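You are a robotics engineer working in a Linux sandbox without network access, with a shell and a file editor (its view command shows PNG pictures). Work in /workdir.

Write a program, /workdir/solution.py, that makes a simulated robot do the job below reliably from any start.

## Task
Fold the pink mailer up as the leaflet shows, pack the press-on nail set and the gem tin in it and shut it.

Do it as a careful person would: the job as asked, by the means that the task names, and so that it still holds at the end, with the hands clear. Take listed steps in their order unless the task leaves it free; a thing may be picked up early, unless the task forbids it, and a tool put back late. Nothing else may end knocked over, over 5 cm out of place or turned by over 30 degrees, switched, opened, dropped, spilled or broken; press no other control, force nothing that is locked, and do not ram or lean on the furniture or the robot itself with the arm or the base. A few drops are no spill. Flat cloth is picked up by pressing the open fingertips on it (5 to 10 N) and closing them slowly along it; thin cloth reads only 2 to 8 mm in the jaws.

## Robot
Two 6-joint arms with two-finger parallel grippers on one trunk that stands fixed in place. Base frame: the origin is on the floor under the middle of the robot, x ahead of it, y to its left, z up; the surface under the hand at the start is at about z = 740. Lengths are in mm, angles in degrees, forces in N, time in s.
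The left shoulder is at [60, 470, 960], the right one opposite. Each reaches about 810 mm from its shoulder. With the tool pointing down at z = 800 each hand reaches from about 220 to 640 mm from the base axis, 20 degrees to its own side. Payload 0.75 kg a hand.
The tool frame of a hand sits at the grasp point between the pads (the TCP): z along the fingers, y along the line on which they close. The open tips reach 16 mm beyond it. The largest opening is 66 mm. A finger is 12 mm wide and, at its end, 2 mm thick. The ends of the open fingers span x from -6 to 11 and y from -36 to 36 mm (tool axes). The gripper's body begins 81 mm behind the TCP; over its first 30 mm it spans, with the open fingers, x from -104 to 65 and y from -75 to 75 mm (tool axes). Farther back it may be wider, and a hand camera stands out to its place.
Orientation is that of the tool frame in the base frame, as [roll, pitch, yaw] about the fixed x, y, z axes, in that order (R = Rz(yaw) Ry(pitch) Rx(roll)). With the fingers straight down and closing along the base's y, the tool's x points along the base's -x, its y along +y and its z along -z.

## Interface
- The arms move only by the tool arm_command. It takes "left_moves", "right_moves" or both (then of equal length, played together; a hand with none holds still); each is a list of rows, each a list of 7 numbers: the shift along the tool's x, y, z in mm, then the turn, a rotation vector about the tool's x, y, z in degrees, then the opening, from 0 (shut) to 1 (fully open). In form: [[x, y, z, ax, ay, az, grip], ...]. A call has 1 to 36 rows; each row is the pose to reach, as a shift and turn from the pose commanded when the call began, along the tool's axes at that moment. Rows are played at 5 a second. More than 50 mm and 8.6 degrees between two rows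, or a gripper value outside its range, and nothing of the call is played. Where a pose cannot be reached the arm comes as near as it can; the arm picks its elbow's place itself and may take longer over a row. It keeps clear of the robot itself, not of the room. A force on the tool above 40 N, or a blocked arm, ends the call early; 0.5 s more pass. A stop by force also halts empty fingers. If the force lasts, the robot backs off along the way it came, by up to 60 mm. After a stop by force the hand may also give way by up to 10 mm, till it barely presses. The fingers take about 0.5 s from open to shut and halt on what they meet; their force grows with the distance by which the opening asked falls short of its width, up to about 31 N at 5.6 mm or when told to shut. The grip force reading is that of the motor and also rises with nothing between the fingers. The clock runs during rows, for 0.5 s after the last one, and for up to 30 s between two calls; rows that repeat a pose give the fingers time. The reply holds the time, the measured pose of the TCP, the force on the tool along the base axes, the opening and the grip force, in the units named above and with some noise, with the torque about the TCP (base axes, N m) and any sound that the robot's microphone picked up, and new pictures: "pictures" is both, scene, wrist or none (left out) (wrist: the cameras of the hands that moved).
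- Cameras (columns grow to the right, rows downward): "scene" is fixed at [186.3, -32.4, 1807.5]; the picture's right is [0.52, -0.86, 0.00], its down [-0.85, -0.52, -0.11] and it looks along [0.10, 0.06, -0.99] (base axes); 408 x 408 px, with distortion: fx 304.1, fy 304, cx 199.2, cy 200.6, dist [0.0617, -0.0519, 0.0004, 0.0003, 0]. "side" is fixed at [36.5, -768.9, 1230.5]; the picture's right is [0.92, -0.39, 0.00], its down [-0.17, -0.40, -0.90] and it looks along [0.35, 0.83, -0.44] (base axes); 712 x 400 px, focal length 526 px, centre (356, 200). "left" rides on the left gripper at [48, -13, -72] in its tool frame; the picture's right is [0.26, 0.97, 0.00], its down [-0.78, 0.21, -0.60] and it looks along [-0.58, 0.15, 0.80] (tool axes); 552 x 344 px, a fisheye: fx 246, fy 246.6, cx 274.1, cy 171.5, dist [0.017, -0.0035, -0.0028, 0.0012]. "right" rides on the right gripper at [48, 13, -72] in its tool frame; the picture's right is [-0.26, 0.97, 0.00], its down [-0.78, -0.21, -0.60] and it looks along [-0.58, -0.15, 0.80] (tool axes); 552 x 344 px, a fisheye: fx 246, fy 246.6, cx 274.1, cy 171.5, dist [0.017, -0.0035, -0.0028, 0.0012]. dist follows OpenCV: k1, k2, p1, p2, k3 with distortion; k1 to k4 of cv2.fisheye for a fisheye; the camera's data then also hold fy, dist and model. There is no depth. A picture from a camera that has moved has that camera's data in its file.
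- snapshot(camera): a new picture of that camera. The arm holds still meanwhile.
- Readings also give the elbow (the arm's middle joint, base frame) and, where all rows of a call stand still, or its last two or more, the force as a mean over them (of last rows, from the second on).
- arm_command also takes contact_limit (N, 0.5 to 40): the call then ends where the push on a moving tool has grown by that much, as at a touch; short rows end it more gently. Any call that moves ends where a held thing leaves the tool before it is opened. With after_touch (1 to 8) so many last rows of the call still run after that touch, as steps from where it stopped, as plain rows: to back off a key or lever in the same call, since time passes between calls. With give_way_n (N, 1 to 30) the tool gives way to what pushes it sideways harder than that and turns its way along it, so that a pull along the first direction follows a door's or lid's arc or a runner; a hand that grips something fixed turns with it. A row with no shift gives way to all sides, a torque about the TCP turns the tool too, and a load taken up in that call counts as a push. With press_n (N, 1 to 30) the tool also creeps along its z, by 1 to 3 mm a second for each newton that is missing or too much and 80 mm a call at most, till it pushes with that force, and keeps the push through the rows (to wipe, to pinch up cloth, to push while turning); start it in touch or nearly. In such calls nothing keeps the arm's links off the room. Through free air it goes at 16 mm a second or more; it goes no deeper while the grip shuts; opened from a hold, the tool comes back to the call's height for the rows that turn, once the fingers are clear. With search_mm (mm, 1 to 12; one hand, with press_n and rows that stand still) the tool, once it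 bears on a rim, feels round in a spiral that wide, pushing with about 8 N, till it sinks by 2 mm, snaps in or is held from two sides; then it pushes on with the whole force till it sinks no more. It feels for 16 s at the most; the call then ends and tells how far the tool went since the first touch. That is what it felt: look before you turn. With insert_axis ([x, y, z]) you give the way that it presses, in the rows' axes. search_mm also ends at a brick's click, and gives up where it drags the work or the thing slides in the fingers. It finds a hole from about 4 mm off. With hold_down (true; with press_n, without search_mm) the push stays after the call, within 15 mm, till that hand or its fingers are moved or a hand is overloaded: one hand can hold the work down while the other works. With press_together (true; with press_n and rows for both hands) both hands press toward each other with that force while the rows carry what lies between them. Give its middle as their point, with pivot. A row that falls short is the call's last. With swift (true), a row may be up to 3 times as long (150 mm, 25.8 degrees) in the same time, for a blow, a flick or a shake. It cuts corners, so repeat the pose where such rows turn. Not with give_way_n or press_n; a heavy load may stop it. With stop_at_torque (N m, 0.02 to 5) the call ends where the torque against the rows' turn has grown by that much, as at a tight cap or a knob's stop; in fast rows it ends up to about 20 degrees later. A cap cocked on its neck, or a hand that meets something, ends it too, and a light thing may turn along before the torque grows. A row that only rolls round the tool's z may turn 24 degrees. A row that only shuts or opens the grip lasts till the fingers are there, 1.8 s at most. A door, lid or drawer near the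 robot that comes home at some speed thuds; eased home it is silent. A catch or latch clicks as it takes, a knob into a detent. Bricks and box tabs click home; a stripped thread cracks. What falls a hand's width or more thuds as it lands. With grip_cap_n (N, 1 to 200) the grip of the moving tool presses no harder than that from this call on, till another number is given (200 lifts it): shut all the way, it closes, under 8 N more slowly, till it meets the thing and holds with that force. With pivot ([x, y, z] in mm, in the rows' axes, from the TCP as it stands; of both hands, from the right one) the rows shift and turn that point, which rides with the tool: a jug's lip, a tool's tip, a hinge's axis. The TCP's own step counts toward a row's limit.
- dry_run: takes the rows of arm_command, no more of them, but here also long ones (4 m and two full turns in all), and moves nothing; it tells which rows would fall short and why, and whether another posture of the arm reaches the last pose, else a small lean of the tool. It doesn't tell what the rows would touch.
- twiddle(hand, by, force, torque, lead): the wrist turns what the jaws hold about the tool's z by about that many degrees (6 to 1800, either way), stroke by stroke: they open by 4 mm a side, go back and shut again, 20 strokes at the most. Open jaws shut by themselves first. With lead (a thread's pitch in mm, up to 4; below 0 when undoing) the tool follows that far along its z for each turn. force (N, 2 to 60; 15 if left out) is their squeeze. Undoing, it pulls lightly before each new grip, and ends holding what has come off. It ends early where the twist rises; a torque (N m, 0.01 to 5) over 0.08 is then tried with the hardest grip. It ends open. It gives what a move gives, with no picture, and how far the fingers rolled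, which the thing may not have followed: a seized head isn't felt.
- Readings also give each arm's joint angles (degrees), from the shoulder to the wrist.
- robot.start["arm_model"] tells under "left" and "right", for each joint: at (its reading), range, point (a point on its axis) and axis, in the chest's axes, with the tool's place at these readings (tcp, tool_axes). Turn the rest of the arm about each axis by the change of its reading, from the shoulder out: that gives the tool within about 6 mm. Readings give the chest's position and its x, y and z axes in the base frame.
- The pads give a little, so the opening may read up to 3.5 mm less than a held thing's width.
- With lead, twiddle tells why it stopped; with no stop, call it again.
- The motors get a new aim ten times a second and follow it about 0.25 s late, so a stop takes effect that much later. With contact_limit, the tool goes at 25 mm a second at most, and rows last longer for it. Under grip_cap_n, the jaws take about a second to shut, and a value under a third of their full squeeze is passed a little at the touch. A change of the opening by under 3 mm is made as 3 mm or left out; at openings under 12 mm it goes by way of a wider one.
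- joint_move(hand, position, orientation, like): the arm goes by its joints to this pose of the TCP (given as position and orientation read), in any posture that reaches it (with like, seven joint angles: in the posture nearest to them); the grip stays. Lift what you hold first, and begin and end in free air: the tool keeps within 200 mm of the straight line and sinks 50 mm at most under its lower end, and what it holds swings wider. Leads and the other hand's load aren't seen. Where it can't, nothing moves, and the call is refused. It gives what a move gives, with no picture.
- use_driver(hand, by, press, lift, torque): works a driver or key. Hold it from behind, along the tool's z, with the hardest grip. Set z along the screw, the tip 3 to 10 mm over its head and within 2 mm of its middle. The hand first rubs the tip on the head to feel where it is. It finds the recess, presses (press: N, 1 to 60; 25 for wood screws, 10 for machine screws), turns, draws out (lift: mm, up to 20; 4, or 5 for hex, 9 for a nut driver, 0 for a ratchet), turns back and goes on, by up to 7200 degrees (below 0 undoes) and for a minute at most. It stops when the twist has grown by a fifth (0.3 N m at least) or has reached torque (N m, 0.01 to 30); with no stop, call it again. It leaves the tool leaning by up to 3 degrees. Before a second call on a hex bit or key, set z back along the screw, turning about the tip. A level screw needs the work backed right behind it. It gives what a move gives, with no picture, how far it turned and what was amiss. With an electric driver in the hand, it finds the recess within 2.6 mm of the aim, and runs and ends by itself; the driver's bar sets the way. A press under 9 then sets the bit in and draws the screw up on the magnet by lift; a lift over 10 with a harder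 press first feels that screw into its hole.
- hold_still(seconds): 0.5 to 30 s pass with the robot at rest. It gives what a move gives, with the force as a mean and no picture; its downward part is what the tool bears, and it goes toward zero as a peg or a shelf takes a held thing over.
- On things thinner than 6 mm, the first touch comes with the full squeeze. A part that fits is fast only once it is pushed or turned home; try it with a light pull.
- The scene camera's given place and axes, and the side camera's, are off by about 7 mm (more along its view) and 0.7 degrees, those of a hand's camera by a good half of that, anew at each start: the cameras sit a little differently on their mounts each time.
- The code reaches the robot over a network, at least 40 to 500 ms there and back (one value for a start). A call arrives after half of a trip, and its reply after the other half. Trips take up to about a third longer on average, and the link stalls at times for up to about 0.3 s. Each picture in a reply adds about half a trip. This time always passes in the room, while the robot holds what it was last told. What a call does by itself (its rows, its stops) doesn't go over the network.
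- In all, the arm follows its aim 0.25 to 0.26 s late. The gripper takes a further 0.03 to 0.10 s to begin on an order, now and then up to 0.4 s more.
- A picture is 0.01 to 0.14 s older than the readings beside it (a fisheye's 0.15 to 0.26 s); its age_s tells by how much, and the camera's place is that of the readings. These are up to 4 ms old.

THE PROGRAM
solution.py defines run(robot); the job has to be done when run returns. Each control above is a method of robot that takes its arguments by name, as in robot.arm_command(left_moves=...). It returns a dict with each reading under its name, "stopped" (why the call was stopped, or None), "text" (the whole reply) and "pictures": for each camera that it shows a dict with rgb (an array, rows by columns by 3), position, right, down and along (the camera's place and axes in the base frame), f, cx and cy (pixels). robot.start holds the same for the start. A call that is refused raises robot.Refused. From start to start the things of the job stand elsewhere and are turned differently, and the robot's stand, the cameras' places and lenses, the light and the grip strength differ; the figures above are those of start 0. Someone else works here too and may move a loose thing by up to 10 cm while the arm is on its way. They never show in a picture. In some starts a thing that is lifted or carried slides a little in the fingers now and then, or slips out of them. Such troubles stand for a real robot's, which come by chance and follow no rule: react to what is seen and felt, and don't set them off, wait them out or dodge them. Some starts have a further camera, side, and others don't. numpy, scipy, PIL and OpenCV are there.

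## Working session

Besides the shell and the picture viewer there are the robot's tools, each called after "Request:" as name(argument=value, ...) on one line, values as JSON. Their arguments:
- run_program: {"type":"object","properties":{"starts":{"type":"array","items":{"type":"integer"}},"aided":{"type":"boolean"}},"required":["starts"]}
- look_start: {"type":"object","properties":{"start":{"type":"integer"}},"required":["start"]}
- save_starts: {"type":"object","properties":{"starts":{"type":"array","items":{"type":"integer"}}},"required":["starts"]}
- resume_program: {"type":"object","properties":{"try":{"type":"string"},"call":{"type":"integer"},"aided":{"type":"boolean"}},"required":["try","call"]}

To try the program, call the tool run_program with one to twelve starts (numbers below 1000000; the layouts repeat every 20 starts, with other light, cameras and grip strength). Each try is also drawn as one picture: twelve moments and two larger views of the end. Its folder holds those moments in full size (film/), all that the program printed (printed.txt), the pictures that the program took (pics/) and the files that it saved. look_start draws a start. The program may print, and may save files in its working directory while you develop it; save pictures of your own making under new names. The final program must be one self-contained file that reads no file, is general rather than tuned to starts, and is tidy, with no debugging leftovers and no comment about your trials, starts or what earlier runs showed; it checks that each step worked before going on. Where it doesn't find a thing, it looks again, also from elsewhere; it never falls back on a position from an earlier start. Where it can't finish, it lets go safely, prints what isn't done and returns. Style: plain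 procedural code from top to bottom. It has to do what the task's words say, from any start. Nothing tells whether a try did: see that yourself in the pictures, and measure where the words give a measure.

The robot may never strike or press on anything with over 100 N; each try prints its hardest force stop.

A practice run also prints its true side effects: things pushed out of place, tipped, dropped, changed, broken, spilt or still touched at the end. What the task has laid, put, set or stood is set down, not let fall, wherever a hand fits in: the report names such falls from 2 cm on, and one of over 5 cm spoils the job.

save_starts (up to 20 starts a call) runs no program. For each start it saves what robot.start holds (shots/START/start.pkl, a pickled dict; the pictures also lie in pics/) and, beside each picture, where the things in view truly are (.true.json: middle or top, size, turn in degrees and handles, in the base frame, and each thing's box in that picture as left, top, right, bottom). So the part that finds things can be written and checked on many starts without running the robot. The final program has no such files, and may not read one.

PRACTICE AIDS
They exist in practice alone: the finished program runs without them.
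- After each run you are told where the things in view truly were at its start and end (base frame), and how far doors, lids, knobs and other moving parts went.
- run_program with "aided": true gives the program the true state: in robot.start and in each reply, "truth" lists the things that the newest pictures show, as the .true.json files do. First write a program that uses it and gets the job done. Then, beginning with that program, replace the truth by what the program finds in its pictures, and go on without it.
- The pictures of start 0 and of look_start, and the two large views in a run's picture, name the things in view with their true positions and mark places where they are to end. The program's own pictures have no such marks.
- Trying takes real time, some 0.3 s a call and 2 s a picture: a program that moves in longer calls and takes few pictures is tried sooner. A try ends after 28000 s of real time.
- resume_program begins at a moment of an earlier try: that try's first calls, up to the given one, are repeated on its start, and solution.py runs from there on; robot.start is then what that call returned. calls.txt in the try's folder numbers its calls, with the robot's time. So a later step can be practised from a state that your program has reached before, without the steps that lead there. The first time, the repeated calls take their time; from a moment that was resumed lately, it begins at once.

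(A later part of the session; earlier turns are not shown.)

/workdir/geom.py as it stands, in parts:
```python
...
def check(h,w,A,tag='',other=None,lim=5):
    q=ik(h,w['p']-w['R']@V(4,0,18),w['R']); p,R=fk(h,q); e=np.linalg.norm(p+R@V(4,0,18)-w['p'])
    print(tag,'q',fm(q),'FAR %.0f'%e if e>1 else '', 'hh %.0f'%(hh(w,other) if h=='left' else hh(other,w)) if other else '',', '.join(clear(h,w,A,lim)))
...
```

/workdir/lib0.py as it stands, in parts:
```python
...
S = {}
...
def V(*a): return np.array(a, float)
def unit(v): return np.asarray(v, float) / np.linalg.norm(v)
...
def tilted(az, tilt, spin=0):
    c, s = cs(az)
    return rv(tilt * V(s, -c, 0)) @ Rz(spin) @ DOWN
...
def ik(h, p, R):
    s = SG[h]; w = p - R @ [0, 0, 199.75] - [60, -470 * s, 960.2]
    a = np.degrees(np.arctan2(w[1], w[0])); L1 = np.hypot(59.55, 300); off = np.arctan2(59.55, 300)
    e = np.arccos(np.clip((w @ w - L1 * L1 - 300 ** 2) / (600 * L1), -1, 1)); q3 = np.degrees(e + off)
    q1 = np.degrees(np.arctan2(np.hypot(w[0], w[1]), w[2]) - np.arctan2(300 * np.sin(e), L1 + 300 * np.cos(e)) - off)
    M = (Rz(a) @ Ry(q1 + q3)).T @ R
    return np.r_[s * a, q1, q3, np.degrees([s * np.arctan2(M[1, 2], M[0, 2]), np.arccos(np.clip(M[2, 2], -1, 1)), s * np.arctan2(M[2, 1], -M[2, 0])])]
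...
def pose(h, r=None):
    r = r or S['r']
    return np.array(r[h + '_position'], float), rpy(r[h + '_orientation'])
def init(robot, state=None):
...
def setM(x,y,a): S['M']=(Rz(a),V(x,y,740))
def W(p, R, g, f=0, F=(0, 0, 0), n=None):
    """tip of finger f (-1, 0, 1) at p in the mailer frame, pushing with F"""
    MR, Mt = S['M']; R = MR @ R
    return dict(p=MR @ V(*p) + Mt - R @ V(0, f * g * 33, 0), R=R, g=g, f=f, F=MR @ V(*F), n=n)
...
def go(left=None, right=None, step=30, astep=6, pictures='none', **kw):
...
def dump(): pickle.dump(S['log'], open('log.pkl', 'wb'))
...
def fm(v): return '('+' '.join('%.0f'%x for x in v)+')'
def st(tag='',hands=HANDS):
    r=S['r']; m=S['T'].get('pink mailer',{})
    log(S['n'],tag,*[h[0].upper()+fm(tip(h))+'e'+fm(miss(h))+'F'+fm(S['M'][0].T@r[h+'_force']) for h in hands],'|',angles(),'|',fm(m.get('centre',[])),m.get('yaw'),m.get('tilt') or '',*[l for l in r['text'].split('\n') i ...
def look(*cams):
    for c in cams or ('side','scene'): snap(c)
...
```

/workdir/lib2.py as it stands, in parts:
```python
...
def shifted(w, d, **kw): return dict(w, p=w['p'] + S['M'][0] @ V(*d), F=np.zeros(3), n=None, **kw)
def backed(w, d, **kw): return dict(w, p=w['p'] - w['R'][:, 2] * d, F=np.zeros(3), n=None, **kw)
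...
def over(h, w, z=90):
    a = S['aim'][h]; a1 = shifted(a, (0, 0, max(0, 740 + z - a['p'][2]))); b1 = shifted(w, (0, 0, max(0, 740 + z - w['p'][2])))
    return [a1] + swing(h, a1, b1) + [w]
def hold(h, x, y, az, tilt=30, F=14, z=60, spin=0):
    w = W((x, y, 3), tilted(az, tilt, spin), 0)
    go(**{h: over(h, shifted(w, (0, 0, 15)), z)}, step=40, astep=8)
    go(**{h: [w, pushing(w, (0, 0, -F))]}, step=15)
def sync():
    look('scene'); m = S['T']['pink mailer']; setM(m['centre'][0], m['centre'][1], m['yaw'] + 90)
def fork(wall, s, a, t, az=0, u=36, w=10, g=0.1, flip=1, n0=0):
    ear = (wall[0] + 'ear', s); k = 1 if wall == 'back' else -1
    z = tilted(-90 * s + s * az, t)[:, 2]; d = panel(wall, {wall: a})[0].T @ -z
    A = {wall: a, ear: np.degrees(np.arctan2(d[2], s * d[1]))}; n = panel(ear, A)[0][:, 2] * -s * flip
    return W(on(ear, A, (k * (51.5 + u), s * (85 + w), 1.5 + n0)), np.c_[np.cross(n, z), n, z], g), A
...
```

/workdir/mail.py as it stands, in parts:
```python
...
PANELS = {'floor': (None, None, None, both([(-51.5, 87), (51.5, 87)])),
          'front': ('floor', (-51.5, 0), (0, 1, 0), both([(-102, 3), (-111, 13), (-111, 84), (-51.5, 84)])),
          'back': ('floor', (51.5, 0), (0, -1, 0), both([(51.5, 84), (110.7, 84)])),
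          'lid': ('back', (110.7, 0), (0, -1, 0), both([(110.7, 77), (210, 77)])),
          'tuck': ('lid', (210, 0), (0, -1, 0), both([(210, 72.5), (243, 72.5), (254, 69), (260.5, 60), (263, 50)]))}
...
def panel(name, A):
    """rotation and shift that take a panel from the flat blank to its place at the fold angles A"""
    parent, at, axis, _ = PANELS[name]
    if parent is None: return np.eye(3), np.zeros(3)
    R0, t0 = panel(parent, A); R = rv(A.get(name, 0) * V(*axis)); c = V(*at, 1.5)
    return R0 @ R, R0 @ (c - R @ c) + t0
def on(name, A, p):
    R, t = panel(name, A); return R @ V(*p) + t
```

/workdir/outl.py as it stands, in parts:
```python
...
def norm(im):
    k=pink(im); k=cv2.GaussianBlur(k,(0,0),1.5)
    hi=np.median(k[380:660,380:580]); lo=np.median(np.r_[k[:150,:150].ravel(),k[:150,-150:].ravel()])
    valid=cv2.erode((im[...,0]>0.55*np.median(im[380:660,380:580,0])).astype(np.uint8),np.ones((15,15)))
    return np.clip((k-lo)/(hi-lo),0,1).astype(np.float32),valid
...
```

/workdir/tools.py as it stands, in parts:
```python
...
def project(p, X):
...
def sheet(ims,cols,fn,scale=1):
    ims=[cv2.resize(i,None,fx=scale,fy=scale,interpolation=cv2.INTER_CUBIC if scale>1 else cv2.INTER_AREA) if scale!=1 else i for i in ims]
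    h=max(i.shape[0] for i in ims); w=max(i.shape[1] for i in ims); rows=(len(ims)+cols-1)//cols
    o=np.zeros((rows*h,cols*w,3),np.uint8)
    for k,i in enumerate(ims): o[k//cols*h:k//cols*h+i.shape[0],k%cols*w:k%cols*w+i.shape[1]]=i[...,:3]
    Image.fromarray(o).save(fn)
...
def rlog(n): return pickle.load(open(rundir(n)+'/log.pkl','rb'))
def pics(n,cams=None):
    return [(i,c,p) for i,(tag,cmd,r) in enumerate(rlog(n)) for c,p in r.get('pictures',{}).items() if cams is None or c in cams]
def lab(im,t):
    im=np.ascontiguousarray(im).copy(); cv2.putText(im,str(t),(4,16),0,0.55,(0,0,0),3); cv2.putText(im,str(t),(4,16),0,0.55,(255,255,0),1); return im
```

```bash
cd /workdir; cat > vw.py <<'EOF'
import sys; from tools import *
def crop(p,c,half,size):
    uv=project(p,np.array(c,float)); d=np.linalg.norm(np.array(c)-p['position']); h=half*p['f']/d
    Mx=np.array([[2*h/size,0,uv[0]-h],[0,2*h/size,uv[1]-h*0.75]])
    return cv2.warpAffine(p['rgb'],Mx,(size,int(size*0.75)),flags=cv2.INTER_CUBIC|cv2.WARP_INVERSE_MAP)
if __name__=='__main__':
    n=int(sys.argv[1]); cams=sys.argv[2].split(','); lo,hi=map(int,sys.argv[3].split('-')); cols=int(sys.argv[4]) if len(sys.argv)>4 else 3
    L=rlog(n); ims=[]
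    for i,c,p in pics(n,cams):
        k=L[i][1]['n']
        if lo<=k<=hi:
            t=L[i][1]['M'][1]
            im=crop(p,t+[0,0,50],170 if c=='side' else 230,400) if c in('side','scene') else cv2.resize(p['rgb'],(400,249),interpolation=cv2.INTER_AREA)
            ims.append(lab(im,'%d %s'%(k,c)))
    sheet(ims,cols,'v/a.png')
EOF
python vw.py 10 side 38-76; python -c "
from tools import *
for t,s,r in rlog(10):
    if t=='arm_command' and s['n']>35: print(s['n'],r['right_opening'],r['right_finger_force'],r['right_ft_torque'],r['right_joint angles'])
"
```

```text
36 39.1 0.3 [0.02, 0.1, 0.09] [26.6, 42.6, 0.0, 97.1, 68.0, 46.1, 146.7]
37 39.4 0.7 [0.1, 0.04, 0.05] [31.4, 45.6, 0.0, 91.1, 67.0, 44.3, 152.9]
40 6.4 0.4 [0.01, 0.16, 0.05] [31.5, 46.4, 0.0, 91.4, 69.0, 43.3, 151.0]
43 6.7 1.1 [0.07, 0.18, 0.01] [31.3, 44.6, 0.0, 93.7, 70.8, 43.8, 135.4]
46 9.3 9.9 [0.07, 0.31, -0.32] [30.2, 43.3, 0.0, 97.7, 79.4, 46.4, 104.0]
49 9.0 11.7 [0.02, 0.25, -0.31] [29.4, 42.9, 0.0, 101.4, 86.8, 49.5, 67.5]
52 8.7 7.8 [0.17, 0.28, -0.03] [29.8, 41.8, 0.0, 103.3, 87.6, 48.7, 42.6]
55 8.1 6.6 [0.18, 0.24, -0.04] [30.3, 40.9, 0.0, 105.2, 88.9, 47.5, 11.8]
58 7.8 4.5 [0.19, 0.26, -0.11] [32.5, 39.0, 0.0, 105.9, 82.8, 41.9, -10.0]
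61 8.4 5.7 [0.05, 0.3, -0.19] [34.0, 38.7, 0.0, 106.1, 79.5, 39.0, -19.7]
64 4.6 9.2 [0.09, 0.17, 0.05] [31.2, 40.4, 0.0, 106.0, 87.5, 46.8, 6.6]
67 6.1 1.4 [-0.08, -0.08, -0.12] [30.3, 41.4, 0.0, 103.8, 86.8, 48.5, 34.8]
70 5.8 0.3 [-0.05, -0.12, -0.12] [29.7, 42.3, 0.0, 102.4, 86.3, 49.2, 54.6]
73 20.0 0.1 [0.07, -0.09, -0.07] [24.0, 35.3, 0.0, 108.4, 81.1, 52.7, 55.9]
```

View /workdir/v/a.png

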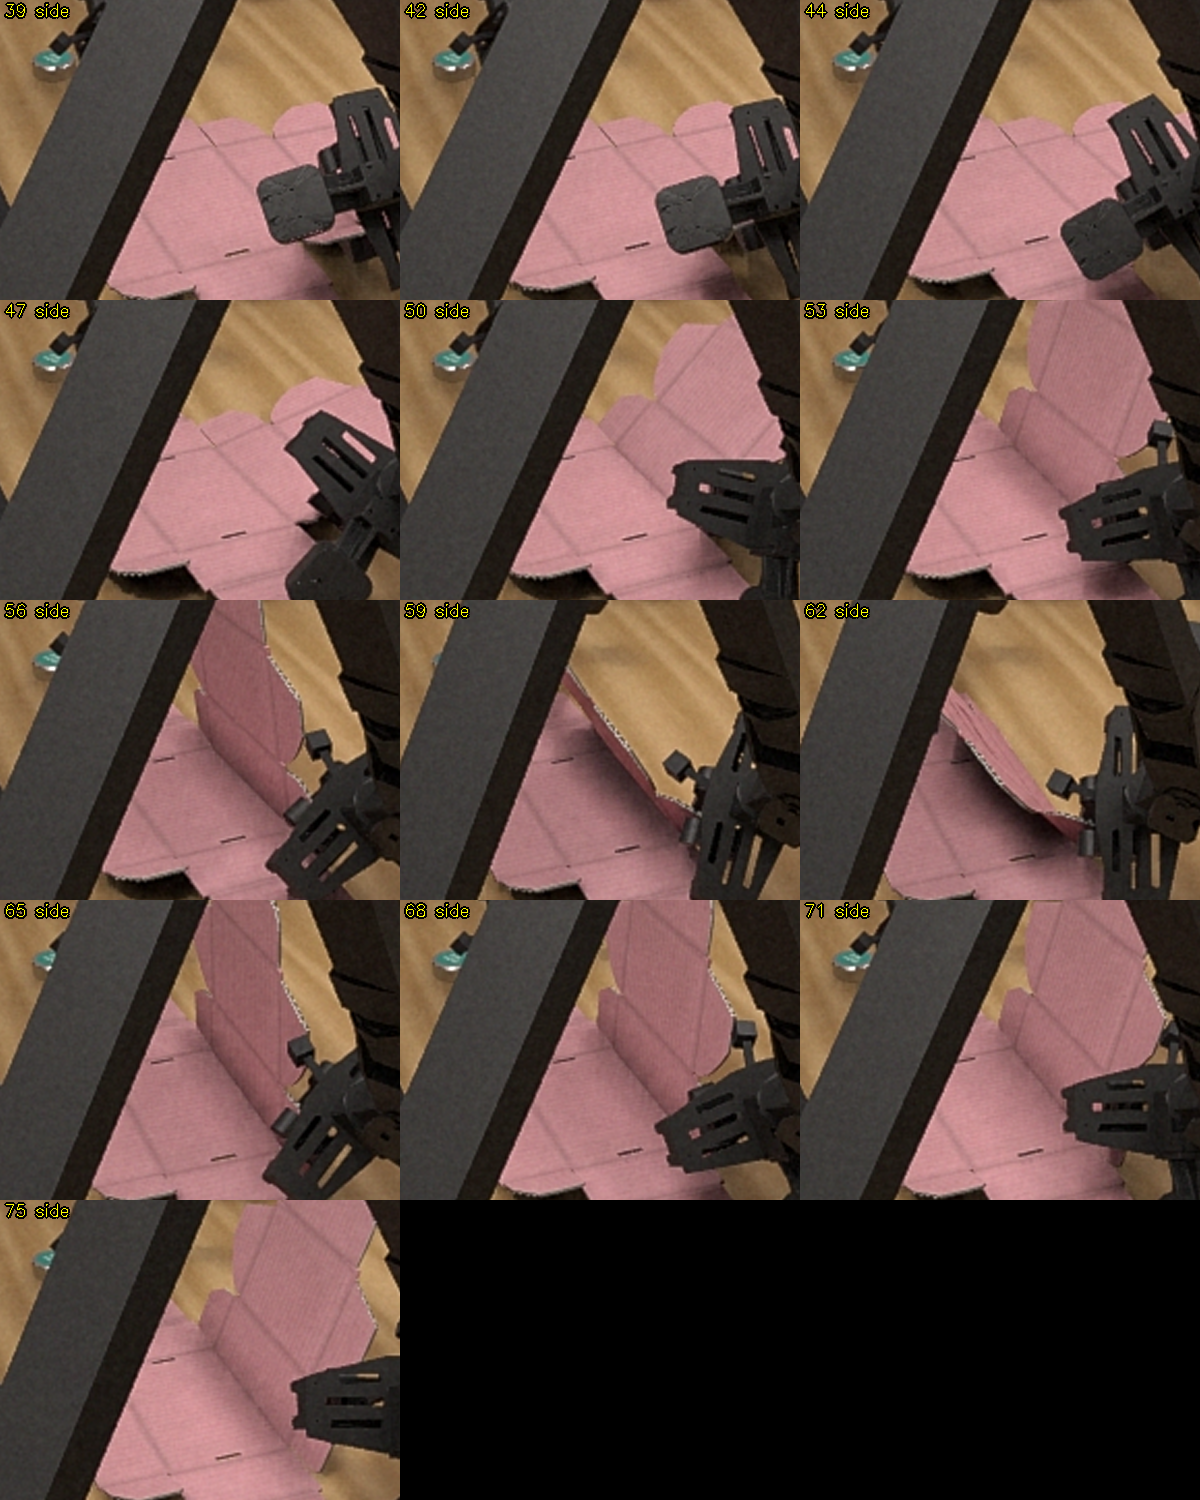

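```bash
cd /workdir; cat >> lib2.py <<'EOF'
def shove(wall, s, a, t, az, spin, u=42, L=14, gap=0):
    """shut fingers behind the wall, their flank on its side edge"""
    k = 1 if wall == 'back' else -1
    R = tilted(-s * (90 + az), t, -s * spin); Rw, tw = panel(wall, {wall: a}); d = Rw.T @ -R[:, 2]
    m = unit(V(0, 0, -1) + d * d[2]); p = V(k * (51.5 + u), s * 85, 0) - d * L + m * (4.5 + 0.4 * L + gap)
    if p[2] > -5 - gap: p[2] = -5 - gap
    return W(Rw @ p + tw, R, 0)
EOF
cat > p1.py <<'EOF'
from geom import *
exec(open('lib2.py').read())
setM(360,0,0)
for spin in (-90,90):
  hw=W((0,140,3),tilted(-90,40,spin),1)
  for a in (42,90,115,140,155): check('left',hw,{'back':a,'front':42},'hold %d a%d'%(spin,a))
for wall,az,spin in (('back',10,90),('back',0,90),('back',10,-90),('front',-15,-90),('front',-15,90)):
  print(wall,az,spin)
  for a,t in ((42,60),(65,65),(90,67),(115,66),(140,62),(160,58)):
    if spin<0: t=min(t,52)
    w=shove(wall,-1,a,t,az,spin); check('right',w,{'back':82,'front':42,wall:a,('bear',-1):35,('fear',-1):35},'a%d '%a+fm(w['p']-S['M'][1]))
EOF
python p1.py | sed -E 's/(tip|fin).1.(.earR|back|front|outerL|topL) [0-9],* *//g'
```

```text
hold -90 a42 q (33 34 118 84 33 -133)   tip+1/innerL 3, fin+1/innerL 4, tip-1/innerL 3, fin-1/innerL 4
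hold -90 a90 q (33 34 118 84 33 -133)   tip+1/innerL 3, fin+1/innerL 4, tip-1/innerL 3, fin-1/innerL 4
hold -90 a115 q (33 34 118 84 33 -133)   tip+1/innerL 3, fin+1/innerL 4, tip-1/innerL 3, fin-1/innerL 4
hold -90 a140 q (33 34 118 84 33 -133)   tip+1/bearL 4, tip+1/innerL 3, fin+1/innerL 4, tip-1/innerL 3, fin-1/innerL 4
hold -90 a155 q (33 34 118 84 33 -133)   tip+1/bearL 3, tip+1/innerL 3, fin+1/innerL 4, tip-1/innerL 3, fin-1/innerL 4
hold 90 a42 q (32 34 119 85 33 45)   tip+1/innerL 1, fin+1/innerL 2, tip-1/innerL 1, fin-1/innerL 2
hold 90 a90 q (32 34 119 85 33 45)   tip+1/innerL 1, fin+1/innerL 2, tip-1/innerL 1, fin-1/innerL 2
hold 90 a115 q (32 34 119 85 33 45)   tip+1/innerL 1, fin+1/innerL 2, tip-1/innerL 1, fin-1/innerL 2
hold 90 a140 q (32 34 119 85 33 45)   tip+1/innerL 1, fin+1/innerL 2, tip-1/bearL 5, tip-1/innerL 1, fin-1/innerL 2
hold 90 a155 q (32 34 119 85 33 45)   tip+1/innerL 1, fin+1/innerL 2, tip-1/bearL 3, tip-1/innerL 1, fin-1/innerL 2
back 10 90
a42 (89 -75 15) q (27 53 86 80 57 -122)   rail/wingR 2, fin+1/wingR 4, fin-1/wingR 0
a65 (78 -73 29) q (26 52 89 86 61 -127)   fin+1/wingR 0, fin-1/wingR 0
a90 (61 -71 37) q (27 50 94 89 62 -130)   fin+1/wingR 0
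a115 (42 -69 38) q (29 48 98 91 60 -132)   
a140 (26 -68 31) q (31 45 102 90 56 -132)   
a160 (15 -68 22) q (33 44 103 89 52 -131)   
back 0 90
a42 (91 -76 15) q (28 49 95 93 50 -137)   fin-1/wingR 0
a65 (80 -74 29) q (28 48 98 98 54 -143)   fin+1/wingR 0, fin-1/wingR 0
a90 (63 -72 38) q (29 47 102 102 56 -147)   fin+1/wingR 0
a115 (44 -71 38) q (30 45 106 105 55 -149)   fin+1/wingR 3
a140 (28 -69 30) q (33 43 109 105 50 -149)   
a160 (18 -68 21) q (35 42 110 104 46 -147)   
back 10 -90
a42 (90 -77 14) q (28 51 86 72 52 65)   d405/table -8, eye/wingR 4, fin+1/wingR 0, 
a65 (78 -75 27) q (29 48 90 73 51 65)   d405/table 4, eye/wingR 0, fin+1/wingR 0, fin-1/wingR 0
a90 (61 -73 34) q (30 45 94 75 50 64)   fin-1/wingR 0
a115 (43 -71 34) q (31 43 98 77 49 61)   
a140 (28 -69 30) q (33 42 101 80 47 58)   
a160 (16 -68 21) q (34 43 103 83 47 55)   d405/table -1, d405/innerR 0, 
front -15 -90
a42 (-89 -77 14) q (53 33 134 153 41 -8)   rail/stand 0, d405/table -8, 
a65 (-77 -75 27) q (52 31 133 149 38 -5)   rail/stand 0, d405/table 4, 
a90 (-60 -73 34) q (49 31 130 144 36 -1)   
a115 (-43 -71 34) q (47 31 128 140 34 2)   
a140 (-27 -69 30) q (46 33 125 136 34 4)   
a160 (-15 -68 22) q (44 35 122 134 34 5)   d405/table -1, d405/innerR 1, 
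front -15 90
a42 (-88 -75 15) q (53 37 135 156 53 169)   rail/stand 0, eye/table 2, 
a65 (-76 -72 29) q (51 38 135 154 58 169)   rail/stand 0, 
a90 (-59 -70 37) q (48 38 133 151 59 170)   rail/stand 10, 
a115 (-42 -69 38) q (46 37 130 147 55 173)   
a140 (-25 -68 32) q (44 37 127 143 48 176)   
a160 (-14 -68 22) q (44 37 123 139 42 180)   
```

```bash
cd /workdir; cat > p1.py <<'EOF'
from geom import *
exec(open('lib2.py').read())
setM(385,0,0)
for hw in (W((35,50,3),tilted(-80,35),0),):
  for a in (0,90,130,160): check('left',hw,{'front':a},'hold a%d'%a)
  for az,sp in ((0,-90),(0,90),(20,-70)):
    R=tilted(az,15,sp); f=-1 if sp<0 else 1
    check('right',W((-123,-35,1),R,1,f),{},'start',hw,8)
    for a in (25,60,90,120,160):
        R=tilted(az,np.interp(a,[25,90],[15,30]),sp)
        check('right',W(on('front',{'front':a},(-51.5-42,-35,-2)),R,1,f),{'front':a},'a%d'%a,hw)
hw=W((0,20,3),tilted(-60,30,30),0)
for a in (0,45,90): check('left',hw,{'front':85,'back':a},'hold a%d'%a)
for a,t in ((0,45),(20,46),(45,52),(70,55),(90,55)):
    w,A=fork('back',-1,a,t,0,flip=-1); A['front']=85; check('right',w,A,'a%d e%.0f'%(a,A['bear',-1]),hw)
EOF
python p1.py | sed -E 's/(tip|fin).1.(.earR|back|front|outerL|topL|floor) [0-9],* *//g'
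```

```text
hold a0 q (41 43 94 57 26 -8)   
hold a90 q (41 43 94 57 26 -8)   
hold a130 q (41 43 94 57 26 -8)   
hold a160 q (41 43 94 57 26 -8)   
start q (68 40 91 -20 46 171)  hh 72 rail/stand 8
a25 q (64 40 87 -18 48 166)  hh 57 
a60 q (66 37 88 -29 48 174)  hh 55 
a90 q (66 37 89 -38 48 -179)  hh 54 
a120 q (64 39 86 -38 47 178)  hh 39 
a160 q (62 43 84 -38 45 177)  hh 18 
start q (68 41 88 -19 47 -9)  hh 60 rail/stand 8
a25 q (64 41 84 -18 50 -14)  hh 42 
a60 q (66 38 86 -28 49 -7)  hh 44 
a90 q (67 38 87 -37 49 0)  hh 45 
a120 q (64 40 84 -37 48 -2)  hh 39 
a160 q (62 44 81 -37 47 -4)  hh 24 
start q (67 39 93 -17 40 149)  hh 64 rail/stand 6
a25 q (63 39 88 -15 43 144)  hh 40 
a60 q (64 35 93 -26 38 153)  hh 45 
a90 q (64 34 95 -38 35 163)  hh 41 
a120 q (62 35 93 -36 34 159)  hh 36 
a160 q (60 39 90 -37 32 158)  hh 34 
hold a0 q (52 41 96 16 14 68)   rail/front 1, rail/fearL 0, 
hold a45 q (52 41 96 16 14 68)   rail/front 1, rail/fearL 0, 
hold a90 q (52 41 96 16 14 68)   rail/front 1, rail/fearL 0, d405/wingL 0, 
a0 e45 q (29 47 90 69 42 155)  hh 108 
a20 e42 q (29 45 92 70 42 139)  hh 108 
a45 e29 q (27 44 96 80 45 105)  hh 121 
a70 e13 q (27 44 99 86 47 71)  hh 123 
a90 e0 q (27 42 101 87 47 46)  hh 120 eye/wingR 3, 
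```

```bash
cd /workdir; cat >> lib2.py <<'EOF'
def drag(x,y):
    RL=tilted(-90,20,0); RR=tilted(90,20,0)
    go(left=[W((20,75,25),RL,0)],right=[W((20,-75,25),RR,0)])
    go(left=[W((20,75,3),RL,0,F=(0,0,-4))],right=[W((20,-75,3),RR,0,F=(0,0,-4))],step=15)
    setM(x,y,0)
    go(left=[W((20,75,3),RL,0,F=(0,0,-4))],right=[W((20,-75,3),RR,0,F=(0,0,-4))],step=8)
    go(left=[W((20,75,40),RL,0)],right=[W((20,-75,40),RR,0)],step=15); sync(); st('dragged')
def lift(h, name, edge, R, f, top, F=8, A={}, z=50):
    """edge: point on the free edge of a flat flap"""
    _, at, axis, _ = PANELS[name]; out = np.cross((0, 0, 1), axis)
    def arc(a, r=0, F=0, dn=0):
        Rp, t = panel(name, {**A, name: a}); return W(Rp @ (V(*edge, 1) + out * r) + t, R, 1, f, F=-F * Rp @ out - V(0, 0, dn))
    go(**{h: over(h, shifted(arc(0, 12), (0, 0, 14)), z)}, step=40, astep=8)
    go(**{h: [arc(0, 12, 0, 3), arc(0, 0, 0, 3), arc(0, 0, F, 1)]}, step=6)
    go(**{h: [arc(a, 0, F) for a in range(5, top + 1, 5)]}, step=5); look(h); st(str(name) + ' lifted', [h])
    go(**{h: [arc(top), arc(top - 10, 15)]}, step=10); look(h); st(str(name) + ' left', [h])
EOF
cat > e11.py <<'EOF'
def run(robot):
    init(robot); setM(347,48,8.2)
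    drag(388,-5); drag(388,0)
    go(right=[W((0,-140,70),tilted(90,15),1)])
    hold('left',35,50,-80,35,F=18); sync(); st('hold')
    R=tilted(15,15,105)
    lift('right','front',(-111,-35),R,1,45,z=70)
    def fr(a,r=42,n=-2): return W(on('front',{'front':a},(-51.5-r,-35,n)),tilted(15,np.interp(a,[25,90],[15,30]),105),1,1)
    go(right=[fr(25,74),fr(8,66),fr(12,54)],step=8); look('right'); st('under',['right'])
    last=12
    for a in (50,90,130,165):
        go(right=[fr(b,np.interp(b,[12,50],[54,42])) for b in np.linspace(last,a,5)[1:]],step=8); look('right','side'); st('to %d'%a,['right']); last=a
    go(right=[fr(b) for b in range(150,60,-15)],step=12); look('right','side','scene'); st('back',['right'])
    go(right=over('right',W((60,-160,70),tilted(90,15),1),80),step=40,astep=8)
    hold('left',78,60,-70,25,z=70); sync(); st('hold')
    lift('right',('bear',-1),(78,-133),tilted(90,15),-1,50)
    go(right=[W((78,-170,60),tilted(90,15),1)])
    hold('left',-10,25,-50,18,z=80,spin=180); sync(); st('hold')
    def fk_(b): return fork('back',-1,b,np.interp(b,[20,70],[46,55]),flip=-1)[0]
    R=fk_(0)['R']
    go(right=over('right',W((87,-148,3),R,0.6,1),100),step=40,astep=8)
    go(right=[W((87,-103,3),R,0.6,1),fk_(0)],step=8); look('right'); st('fork',['right'])
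    last=0
    for a in (20,45,70,95,50):
        go(right=[fk_(b) for b in np.linspace(last,a,int(abs(a-last)/5)+1)[1:]],astep=8); look('side','scene'); st('a%d %.1f %.1f'%(a,S['r']['right_opening'],S['r']['right_finger_force']),['right']); last=a
    go(right=[dict(S['aim']['right'],g=0.3),backed(S['aim']['right'],55,g=0.3)],step=10); look('side','scene'); st('out',['right'])
    dump()
EOF
cat lib0.py mail.py lib2.py e11.py > solution.py
```

```text
(no output)
```

Request:
run_program(starts=[18], aided=true)

```text
start 18: the program ran to its end; ended at 120 s after 73 calls; force stops 0; side effects: order box is still touched; picture: runs/011_start18/film.png
truly, at the start (base frame, mm): pink mailer middle [347.0, 48.0, 741.0], turned -82.0 degrees; press-on nail set middle [299.0, -318.0, 748.0], turned -120.0 degrees; pink mailer inside top [351.0, 49.0, 743.0], turned -82.0 degrees; gem tin middle [313.0, 308.0, 748.0], turned -62.0 degrees; pink mailer right inner wall middle [373.0, -133.0, 741.0], turned to -0.0 degrees (shut 90.0, open 0.0); pink mailer right wall top middle [369.0, -101.0, 741.0], turned to -0.0 degrees (shut 90.0, open 0.0); pink mailer right outer wall middle [364.0, -69.0, 741.0], turned to -0.0 degrees (shut 90.0, open 0.0); pink mailer right front ear middle [284.0, -70.0, 741.0], turned to -0.0 degrees (shut 90.0, open 0.0); pink mailer right back ear middle [441.0, -47.0, 741.0], turned to 0.0 degrees (shut 90.0, open 0.0); pink mailer left wall top middle [325.0, 197.0, 741.0], turned to -0.0 degrees (shut 90.0, open 0.0); pink mailer left inner wall middle [321.0, 229.0, 741.0], turned to -0.0 degrees (shut 90.0, open 0.0); pink mailer left outer wall middle [330.0, 165.0, 741.0], turned to -0.0 degrees (shut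 90.0, open 0.0); pink mailer left back ear middle [410.0, 166.0, 741.0], turned to 0.0 degrees (shut 90.0, open 0.0); pink mailer right lid wing middle [520.0, -26.0, 741.0], turned to 0.0 degrees (shut 90.0, open 0.0); pink mailer left front ear middle [253.0, 143.0, 741.0], turned to -0.0 degrees (shut 90.0, open 0.0); pink mailer left lid wing middle [492.0, 169.0, 741.0], turned to 0.0 degrees (shut 90.0, open 0.0)
truly, at the end (base frame, mm): pink mailer middle [386.0, 3.0, 741.0], turned -83.0 degrees; press-on nail set middle [299.0, -318.0, 748.0], turned -120.0 degrees; pink mailer inside top [390.0, 3.0, 743.0], turned -83.0 degrees; gem tin middle [313.0, 308.0, 748.0], turned -62.0 degrees; pink mailer right back ear middle [469.0, -93.0, 765.0], turned to 23.3 degrees (shut 90.0, open 0.0); pink mailer front wall middle [306.0, -7.0, 742.0], turned to 0.5 degrees (shut 90.0, open 0.0); pink mailer right wall top middle [405.0, -147.0, 742.0], turned to -0.1 degrees (shut 90.0, open 0.0); pink mailer right inner wall middle [409.0, -179.0, 742.0], turned to -0.1 degrees (shut 90.0, open 0.0); pink mailer left outer wall middle [372.0, 120.0, 742.0], turned to 0.7 degrees (shut 90.0, open 0.0); pink mailer back wall middle [462.0, 12.0, 758.0], turned to 34.1 degrees (shut 90.0, open 0.0); pink mailer right outer wall middle [401.0, -114.0, 742.0], turned to 0.2 degrees (shut 90.0, open 0.0); pink mailer left front ear middle [294.0, 100.0, 742.0], turned to 0.6 degrees (shut 90.0, open 0.0); pink mailer right lid wing middle [540.0, -77.0, 802.0], turned to 0.0 degrees (shut 90.0, open 0.0); pink mailer left back ear middle [447.0, 119.0, 757.0], turned to 0.0 degrees (shut 90.0, open 0.0); pink mailer left wall top middle [368.0, 152.0, 742.0], turned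 to 0.0 degrees (shut 90.0, open 0.0); pink mailer right front ear middle [321.0, -114.0, 742.0], turned to 0.1 degrees (shut 90.0, open 0.0)
truly, parts that move: pink mailer right inner wall turns from 90 (shut) to 0 (open) degrees: -0 at the start, -0.1 to -0 on the way, -0.1 at the end; pink mailer right wall top turns from 90 (shut) to 0 (open) degrees: -0 at the start, -0.1 to -0 on the way, -0.1 at the end; pink mailer right outer wall turns from 90 (shut) to 0 (open) degrees: -0 at the start, -0 to 0.2 on the way, 0.2 at the end; pink mailer right front ear turns from 90 (shut) to 0 (open) degrees: -0 at the start, -0 to 0.1 on the way, 0.1 at the end; pink mailer right back ear turns from 90 (shut) to 0 (open) degrees: 0 at the start, 0 to 45 on the way, 23.3 at the end; pink mailer left wall top turns from 90 (shut) to 0 (open) degrees: -0 at the start, -0 to -0 on the way, 0 at the end; pink mailer left inner wall turns from 90 (shut) to 0 (open) degrees: -0 at the start, -0 to -0 on the way, -0 at the end; pink mailer left outer wall turns from 90 (shut) to 0 (open) degrees: -0 at the start, -0 to 0.7 on the way, 0.7 at the end
```

```bash
cd /workdir; cat runs/011*/log.txt | cut -c1-170
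```

```text
5 dragged L(32 64 35)e(-2 1 -5)F(-0 -0 -6) R(21 -90 36)e(-3 -3 -4)F(4 4 -5) |  | (378 5 742) -86.0 
10 dragged L(28 74 37)e(-0 2 -3)F(-0 -2 -6) R(20 -81 36)e(-3 -3 -4)F(4 3 -5) |  | (382 2 742) -88.0 
14 hold L(34 52 5)e(1 0 2)F(-8 8 24) R(-4 -137 69)e(-2 0 -1)F(7 6 -4) |  | (384 0 741) -88.0 
18 front lifted R(-81 -46 37)e(13 -12 -6)F(-1 -1 -5) |  | (390 -2 741) -84.0 
20 front left R(-111 -37 41)e(1 -2 -3)F(6 11 -5) |  | (390 -2 741) -84.0 
22 under R(-102 -38 9)e(2 -2 -0)F(-5 -9 2) |  | (390 -2 741) -84.0 
25 to 50 R(-80 -37 29)e(2 -2 -2)F(5 11 -4) |  | (390 -2 741) -84.0 
28 to 90 R(-54 -37 40)e(1 -3 -3)F(5 10 -4) |  | (390 -2 741) -84.0 
31 to 130 R(-26 -36 36)e(1 -1 -0)F(-6 -8 3) |  | (390 -2 741) -84.0 
34 to 165 R(-11 -35 16)e(1 -0 0)F(-6 -8 3) |  | (390 -2 741) -84.0 
38 back R(-66 -38 38)e(-0 -2 -3)F(-0 -2 -4) |  | (390 -2 741) -84.0 
42 hold L(78 57 4)e(-1 4 1)F(-7 8 21) R(47 -164 72)e(2 1 2)F(-1 0 2) |  | (387 1 742) -84.0 
46 ('bear', -1) lifted R(79 -125 27)e(1 -9 -11)F(-0 -7 -2) | rbe=35 | (387 1 742) -84.0 
48 ('bear', -1) left R(78 -135 38)e(0 -2 -4)F(14 9 -4) | rbe=15 | (387 1 742) -84.0 
52 hold L(-7 26 4)e(1 3 1)F(-3 7 21) R(78 -173 58)e(-2 -1 -2)F(8 4 -4) | rbe=15 | (385 3 741) -84.0 
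55 fork R(86 -92 4)e(-2 0 -5)F(11 4 -7) | rbe=34 | (385 2 741) -84.0 
58 a20 7.5 0.9 R(81 -93 12)e(-3 -1 -8)F(13 5 -10) | bw=3 rbe=45 | (385 2 741) -84.0 
61 a45 6.7 14.7 R(72 -98 19)e(-1 -5 -11)F(12 5 -13) | bw=19 rbe=38 | (386 2 742) -83.0 
64 a70 9.3 12.7 R(63 -103 24)e(1 -8 -12)F(10 3 -8) | bw=43 rbe=27 | (386 3 742) -83.0 
67 a95 7.8 9.6 R(53 -107 24)e(4 -12 -14)F(14 2 -9) | bw=75 rbe=11 | (385 2 742) -84.0 
STOPPED 68 stopped in row 5 (right hand): the held thing left the tool; the commanded pose is now the measured one []
70 a50 5.5 8.1 R(65 -104 30)e(0 0 0)F(-0 -0 -1) | bw=57 rbe=21 | (387 3 741) -82.0 
73 out R(63 -149 61)e(-2 -0 -1)F(9 4 -6) | bw=34 rbe=23 | (386 3 741) -83.0 
```

```bash
cd /workdir; python vw.py 11 right,side 17-66 4; cat > jt.py <<'EOF'
import sys; from tools import *
exec(open('lib0.py').read())
n=int(sys.argv[1]); h=sys.argv[2]; lo,hi=map(int,sys.argv[3].split('-'))
np.set_printoptions(precision=2)
for t,s,r in rlog(n):
    if t=='arm_command' and lo<=s['n']<=hi:
        q=ik(h,*pose(h,r)); qc=ik(h,*s['cmd'][h]); print(s['n'],fm(q),'meas-cmd',q-qc,'meas-aim',q-s['q'][h],'lag',s['lag'][h].round(1),'F',fm(s['aim'][h]['F']))
EOF
python jt.py 11 right 15-20;  python jt.py 11 right 43-66; echo; python jt.py 10 right 15-20; python jt.py 10 right 40-55
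```

```text
15 (67 39 90 -21 46 -29) meas-cmd [-0.26 -0.44 -0.36 -0.56  0.53  0.29] meas-aim [-0.02 -0.09  0.24 -0.81  0.28  0.59] lag [ 0.8  1.   1.  -1.  -1.   1. ] F (0 0 0)
16 (66 42 88 -20 46 -31) meas-cmd [ 2.64 -0.21  0.01  0.76  1.14  0.25] meas-aim [ 0.11  0.07 -0.6  -0.07  0.8  -0.46] lag [-1.   1.  -1.   0.3  0.2 -1. ] F (8 0 -1)
17 (63 39 85 -19 51 -35) meas-cmd [ 0.3   1.09  0.23 -0.76  0.26  0.61] meas-aim [-1.57  0.73  0.04 -1.1   0.12  0.09] lag [-1. -1. -1.  1.  1. -1.] F (6 0 -6)
19 (66 37 88 -19 50 -33) meas-cmd [-0.27  1.29 -0.82 -0.53  0.6  -0.08] meas-aim [ 0.03  0.44 -0.22 -0.72  0.4   0.22] lag [ 1.  -1.   1.  -0.7 -0.8  1. ] F (0 0 0)
43 (37 50 67 13 60 20) meas-cmd [-0.21 -0.18  0.06  0.09  0.32  0.29] meas-aim [ 0.06  0.17  0.24  0.14  0.07 -0.01] lag [ 0.9  1.   0.1  0.2 -1.  -1. ] F (0 0 0)
44 (38 53 63 13 60 22) meas-cmd [-2.81  0.22 -0.08 -1.06  0.98  0.11] meas-aim [-0.07  0.48 -0.69 -0.08  0.49  0.45] lag [ 1.  1. -1. -0.  1.  1.] F (-1 8 -1)
45 (39 52 60 12 64 25) meas-cmd [-2.57  0.77  0.71 -0.63 -0.12 -0.61] meas-aim [-0.7   0.79  0.61 -0.28 -0.4  -0.31] lag [ 1.  -0.6 -1.  -1.   1.   1. ] F (-1 5 -6)
47 (38 49 63 12 64 23) meas-cmd [ 0.17  1.5  -1.09 -0.13  0.68  0.34] meas-aim [-0.13  0.65 -0.49 -0.12  0.43  0.04] lag [-1. -1.  1.  0. -1. -1.] F (0 0 0)
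49 (31 42 76 14 60 15) meas-cmd [ 0.18  1.19 -0.48  0.02  0.3   0.19] meas-aim [-0.12  0.34  0.12  0.27  0.05 -0.11] lag [-1. -1.  1.  1. -1. -1.] F (0 0 0)
50 (31 42 76 14 60 14) meas-cmd [ 0.16  1.05 -0.29  0.11  0.15  0.09] meas-aim [-0.14  0.2   0.31  0.36 -0.1  -0.21] lag [-1. -1.  1.  1. -1. -1.] F (0 0 0)
51 (31 42 76 14 60 14) meas-cmd [ 0.17  0.9  -0.15  0.08  0.05  0.09] meas-aim [-0.13  0.05  0.45  0.33 -0.2  -0.21] lag [-1. -1.  1.  1. -1. -1.] F (0 0 0)
53 (24 52 78 56 60 153) meas-cmd [ 0.38 -0.22 -0.06 -0.09  0.58  0.36] meas-aim [ 0.08  0.13 -0.36  0.16  0.33  0.06] lag [-1.  1. -1.  1. -1. -1.] F (0 0 0)
54 (29 54 77 60 52 157) meas-cmd [-0.15  1.38 -0.81 -0.52  0.2   0.5 ] meas-aim [ 0.15  0.53 -0.21 -0.27 -0.05  0.2 ] lag [ 1. -1.  1.  1. -1. -1.] F (0 0 0)
56 (29 52 80 60 51 143) meas-cmd [-0.2   1.56 -0.38  0.01 -0.21  0.4 ] meas-aim [ 0.1   0.71  0.22  0.19 -0.45  0.1 ] lag [ 1.  -1.   1.   0.7 -0.9 -1. ] F (0 0 0)
59 (28 50 84 67 53 113) meas-cmd [-0.03  1.86 -0.4  -0.16 -0.61  0.95] meas-aim [-0.33  1.01  0.2   0.09 -0.36  0.65] lag [-1. -1.  1.  1.  1. -1.] F (0 0 0)
62 (26 50 88 74 55 78) meas-cmd [-0.44  1.97 -0.49 -0.38 -0.71  1.42] meas-aim [-0.74  1.12  0.11 -0.13 -0.46  1.12] lag [-1. -1.  1.  1.  1. -1.] F (0 0 0)
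65 (26 49 91 76 54 45) meas-cmd [-1.27  2.08 -0.34 -0.14 -0.52  0.79] meas-aim [-1.26  1.23  0.26  0.11 -0.67  0.49] lag [ 0.  -1.   1.   1.  -0.6 -1. ] F (0 0 0)

15 (39 43 81 14 51 26) meas-cmd [-0.08 -0.36  0.03  0.02  0.33  0.23] meas-aim [ 0.2  -0.01  0.15  0.22  0.08 -0.07] lag [ 0.9  1.  -0.1  0.8 -1.  -1. ] F (0 0 0)
16 (40 46 78 13 50 28) meas-cmd [-2.19  0.    0.42 -1.    1.13  0.1 ] meas-aim [ 0.16  0.21 -0.32 -0.23  0.5   0.44] lag [ 1.   1.  -1.  -0.3  1.   1. ] F (0 8 -1)
17 (41 44 74 11 56 31) meas-cmd [-1.88  0.73  0.07 -0.52  0.85 -0.31] meas-aim [-0.26  0.57 -0.13 -0.26  0.48 -0.  ] lag [ 1.  -0.8 -1.  -1.   1.   1. ] F (0 5 -6)
19 (40 42 78 12 55 29) meas-cmd [ 0.26  1.42 -0.97 -0.18  0.47  0.36] meas-aim [-0.04  0.57 -0.37 -0.09  0.22  0.06] lag [-1.  -1.   1.   0.4 -1.  -1. ] F (0 0 0)
40 (31 46 91 69 43 151) meas-cmd [ 0.08 -0.25 -0.92 -0.43  0.29  0.54] meas-aim [ 0.22  0.1  -0.54 -0.18  0.04  0.24] lag [ 0.4  1.   0.5  1.  -1.  -1. ] F (0 0 0)
43 (31 45 94 71 44 135) meas-cmd [ 0.18  1.01 -0.68  0.21 -0.01  0.69] meas-aim [ 0.22  0.16 -0.08  0.31  0.07  0.39] lag [ 0.1 -1.   1.   0.4  0.3 -1. ] F (0 0 0)
46 (30 43 98 79 46 104) meas-cmd [ 0.42  0.88 -0.58  0.66 -0.13  0.66] meas-aim [0.12 0.03 0.02 0.91 0.12 0.36] lag [-1. -1.  1.  1.  1. -1.] F (0 0 0)
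49 (29 43 101 87 49 68) meas-cmd [ 0.32  0.78 -0.47  0.35 -0.14  0.84] meas-aim [ 0.02 -0.03  0.13  0.6   0.11  0.54] lag [-1.  -0.9  1.   1.   1.  -1. ] F (0 0 0)
52 (30 42 103 88 49 43) meas-cmd [-0.34  0.9  -0.57  0.32  0.21  0.73] meas-aim [-0.18  0.05  0.03  0.57  0.03  0.43] lag [ 0.5 -1.   1.   1.  -0.7 -1. ] F (0 0 0)
55 (30 41 105 89 47 12) meas-cmd [-0.85  0.8  -0.78  0.21 -0.03  1.26] meas-aim [-0.55 -0.05 -0.18  0.46 -0.28  0.96] lag [ 1. -1.  1.  1. -1. -1.] F (0 0 0)
```

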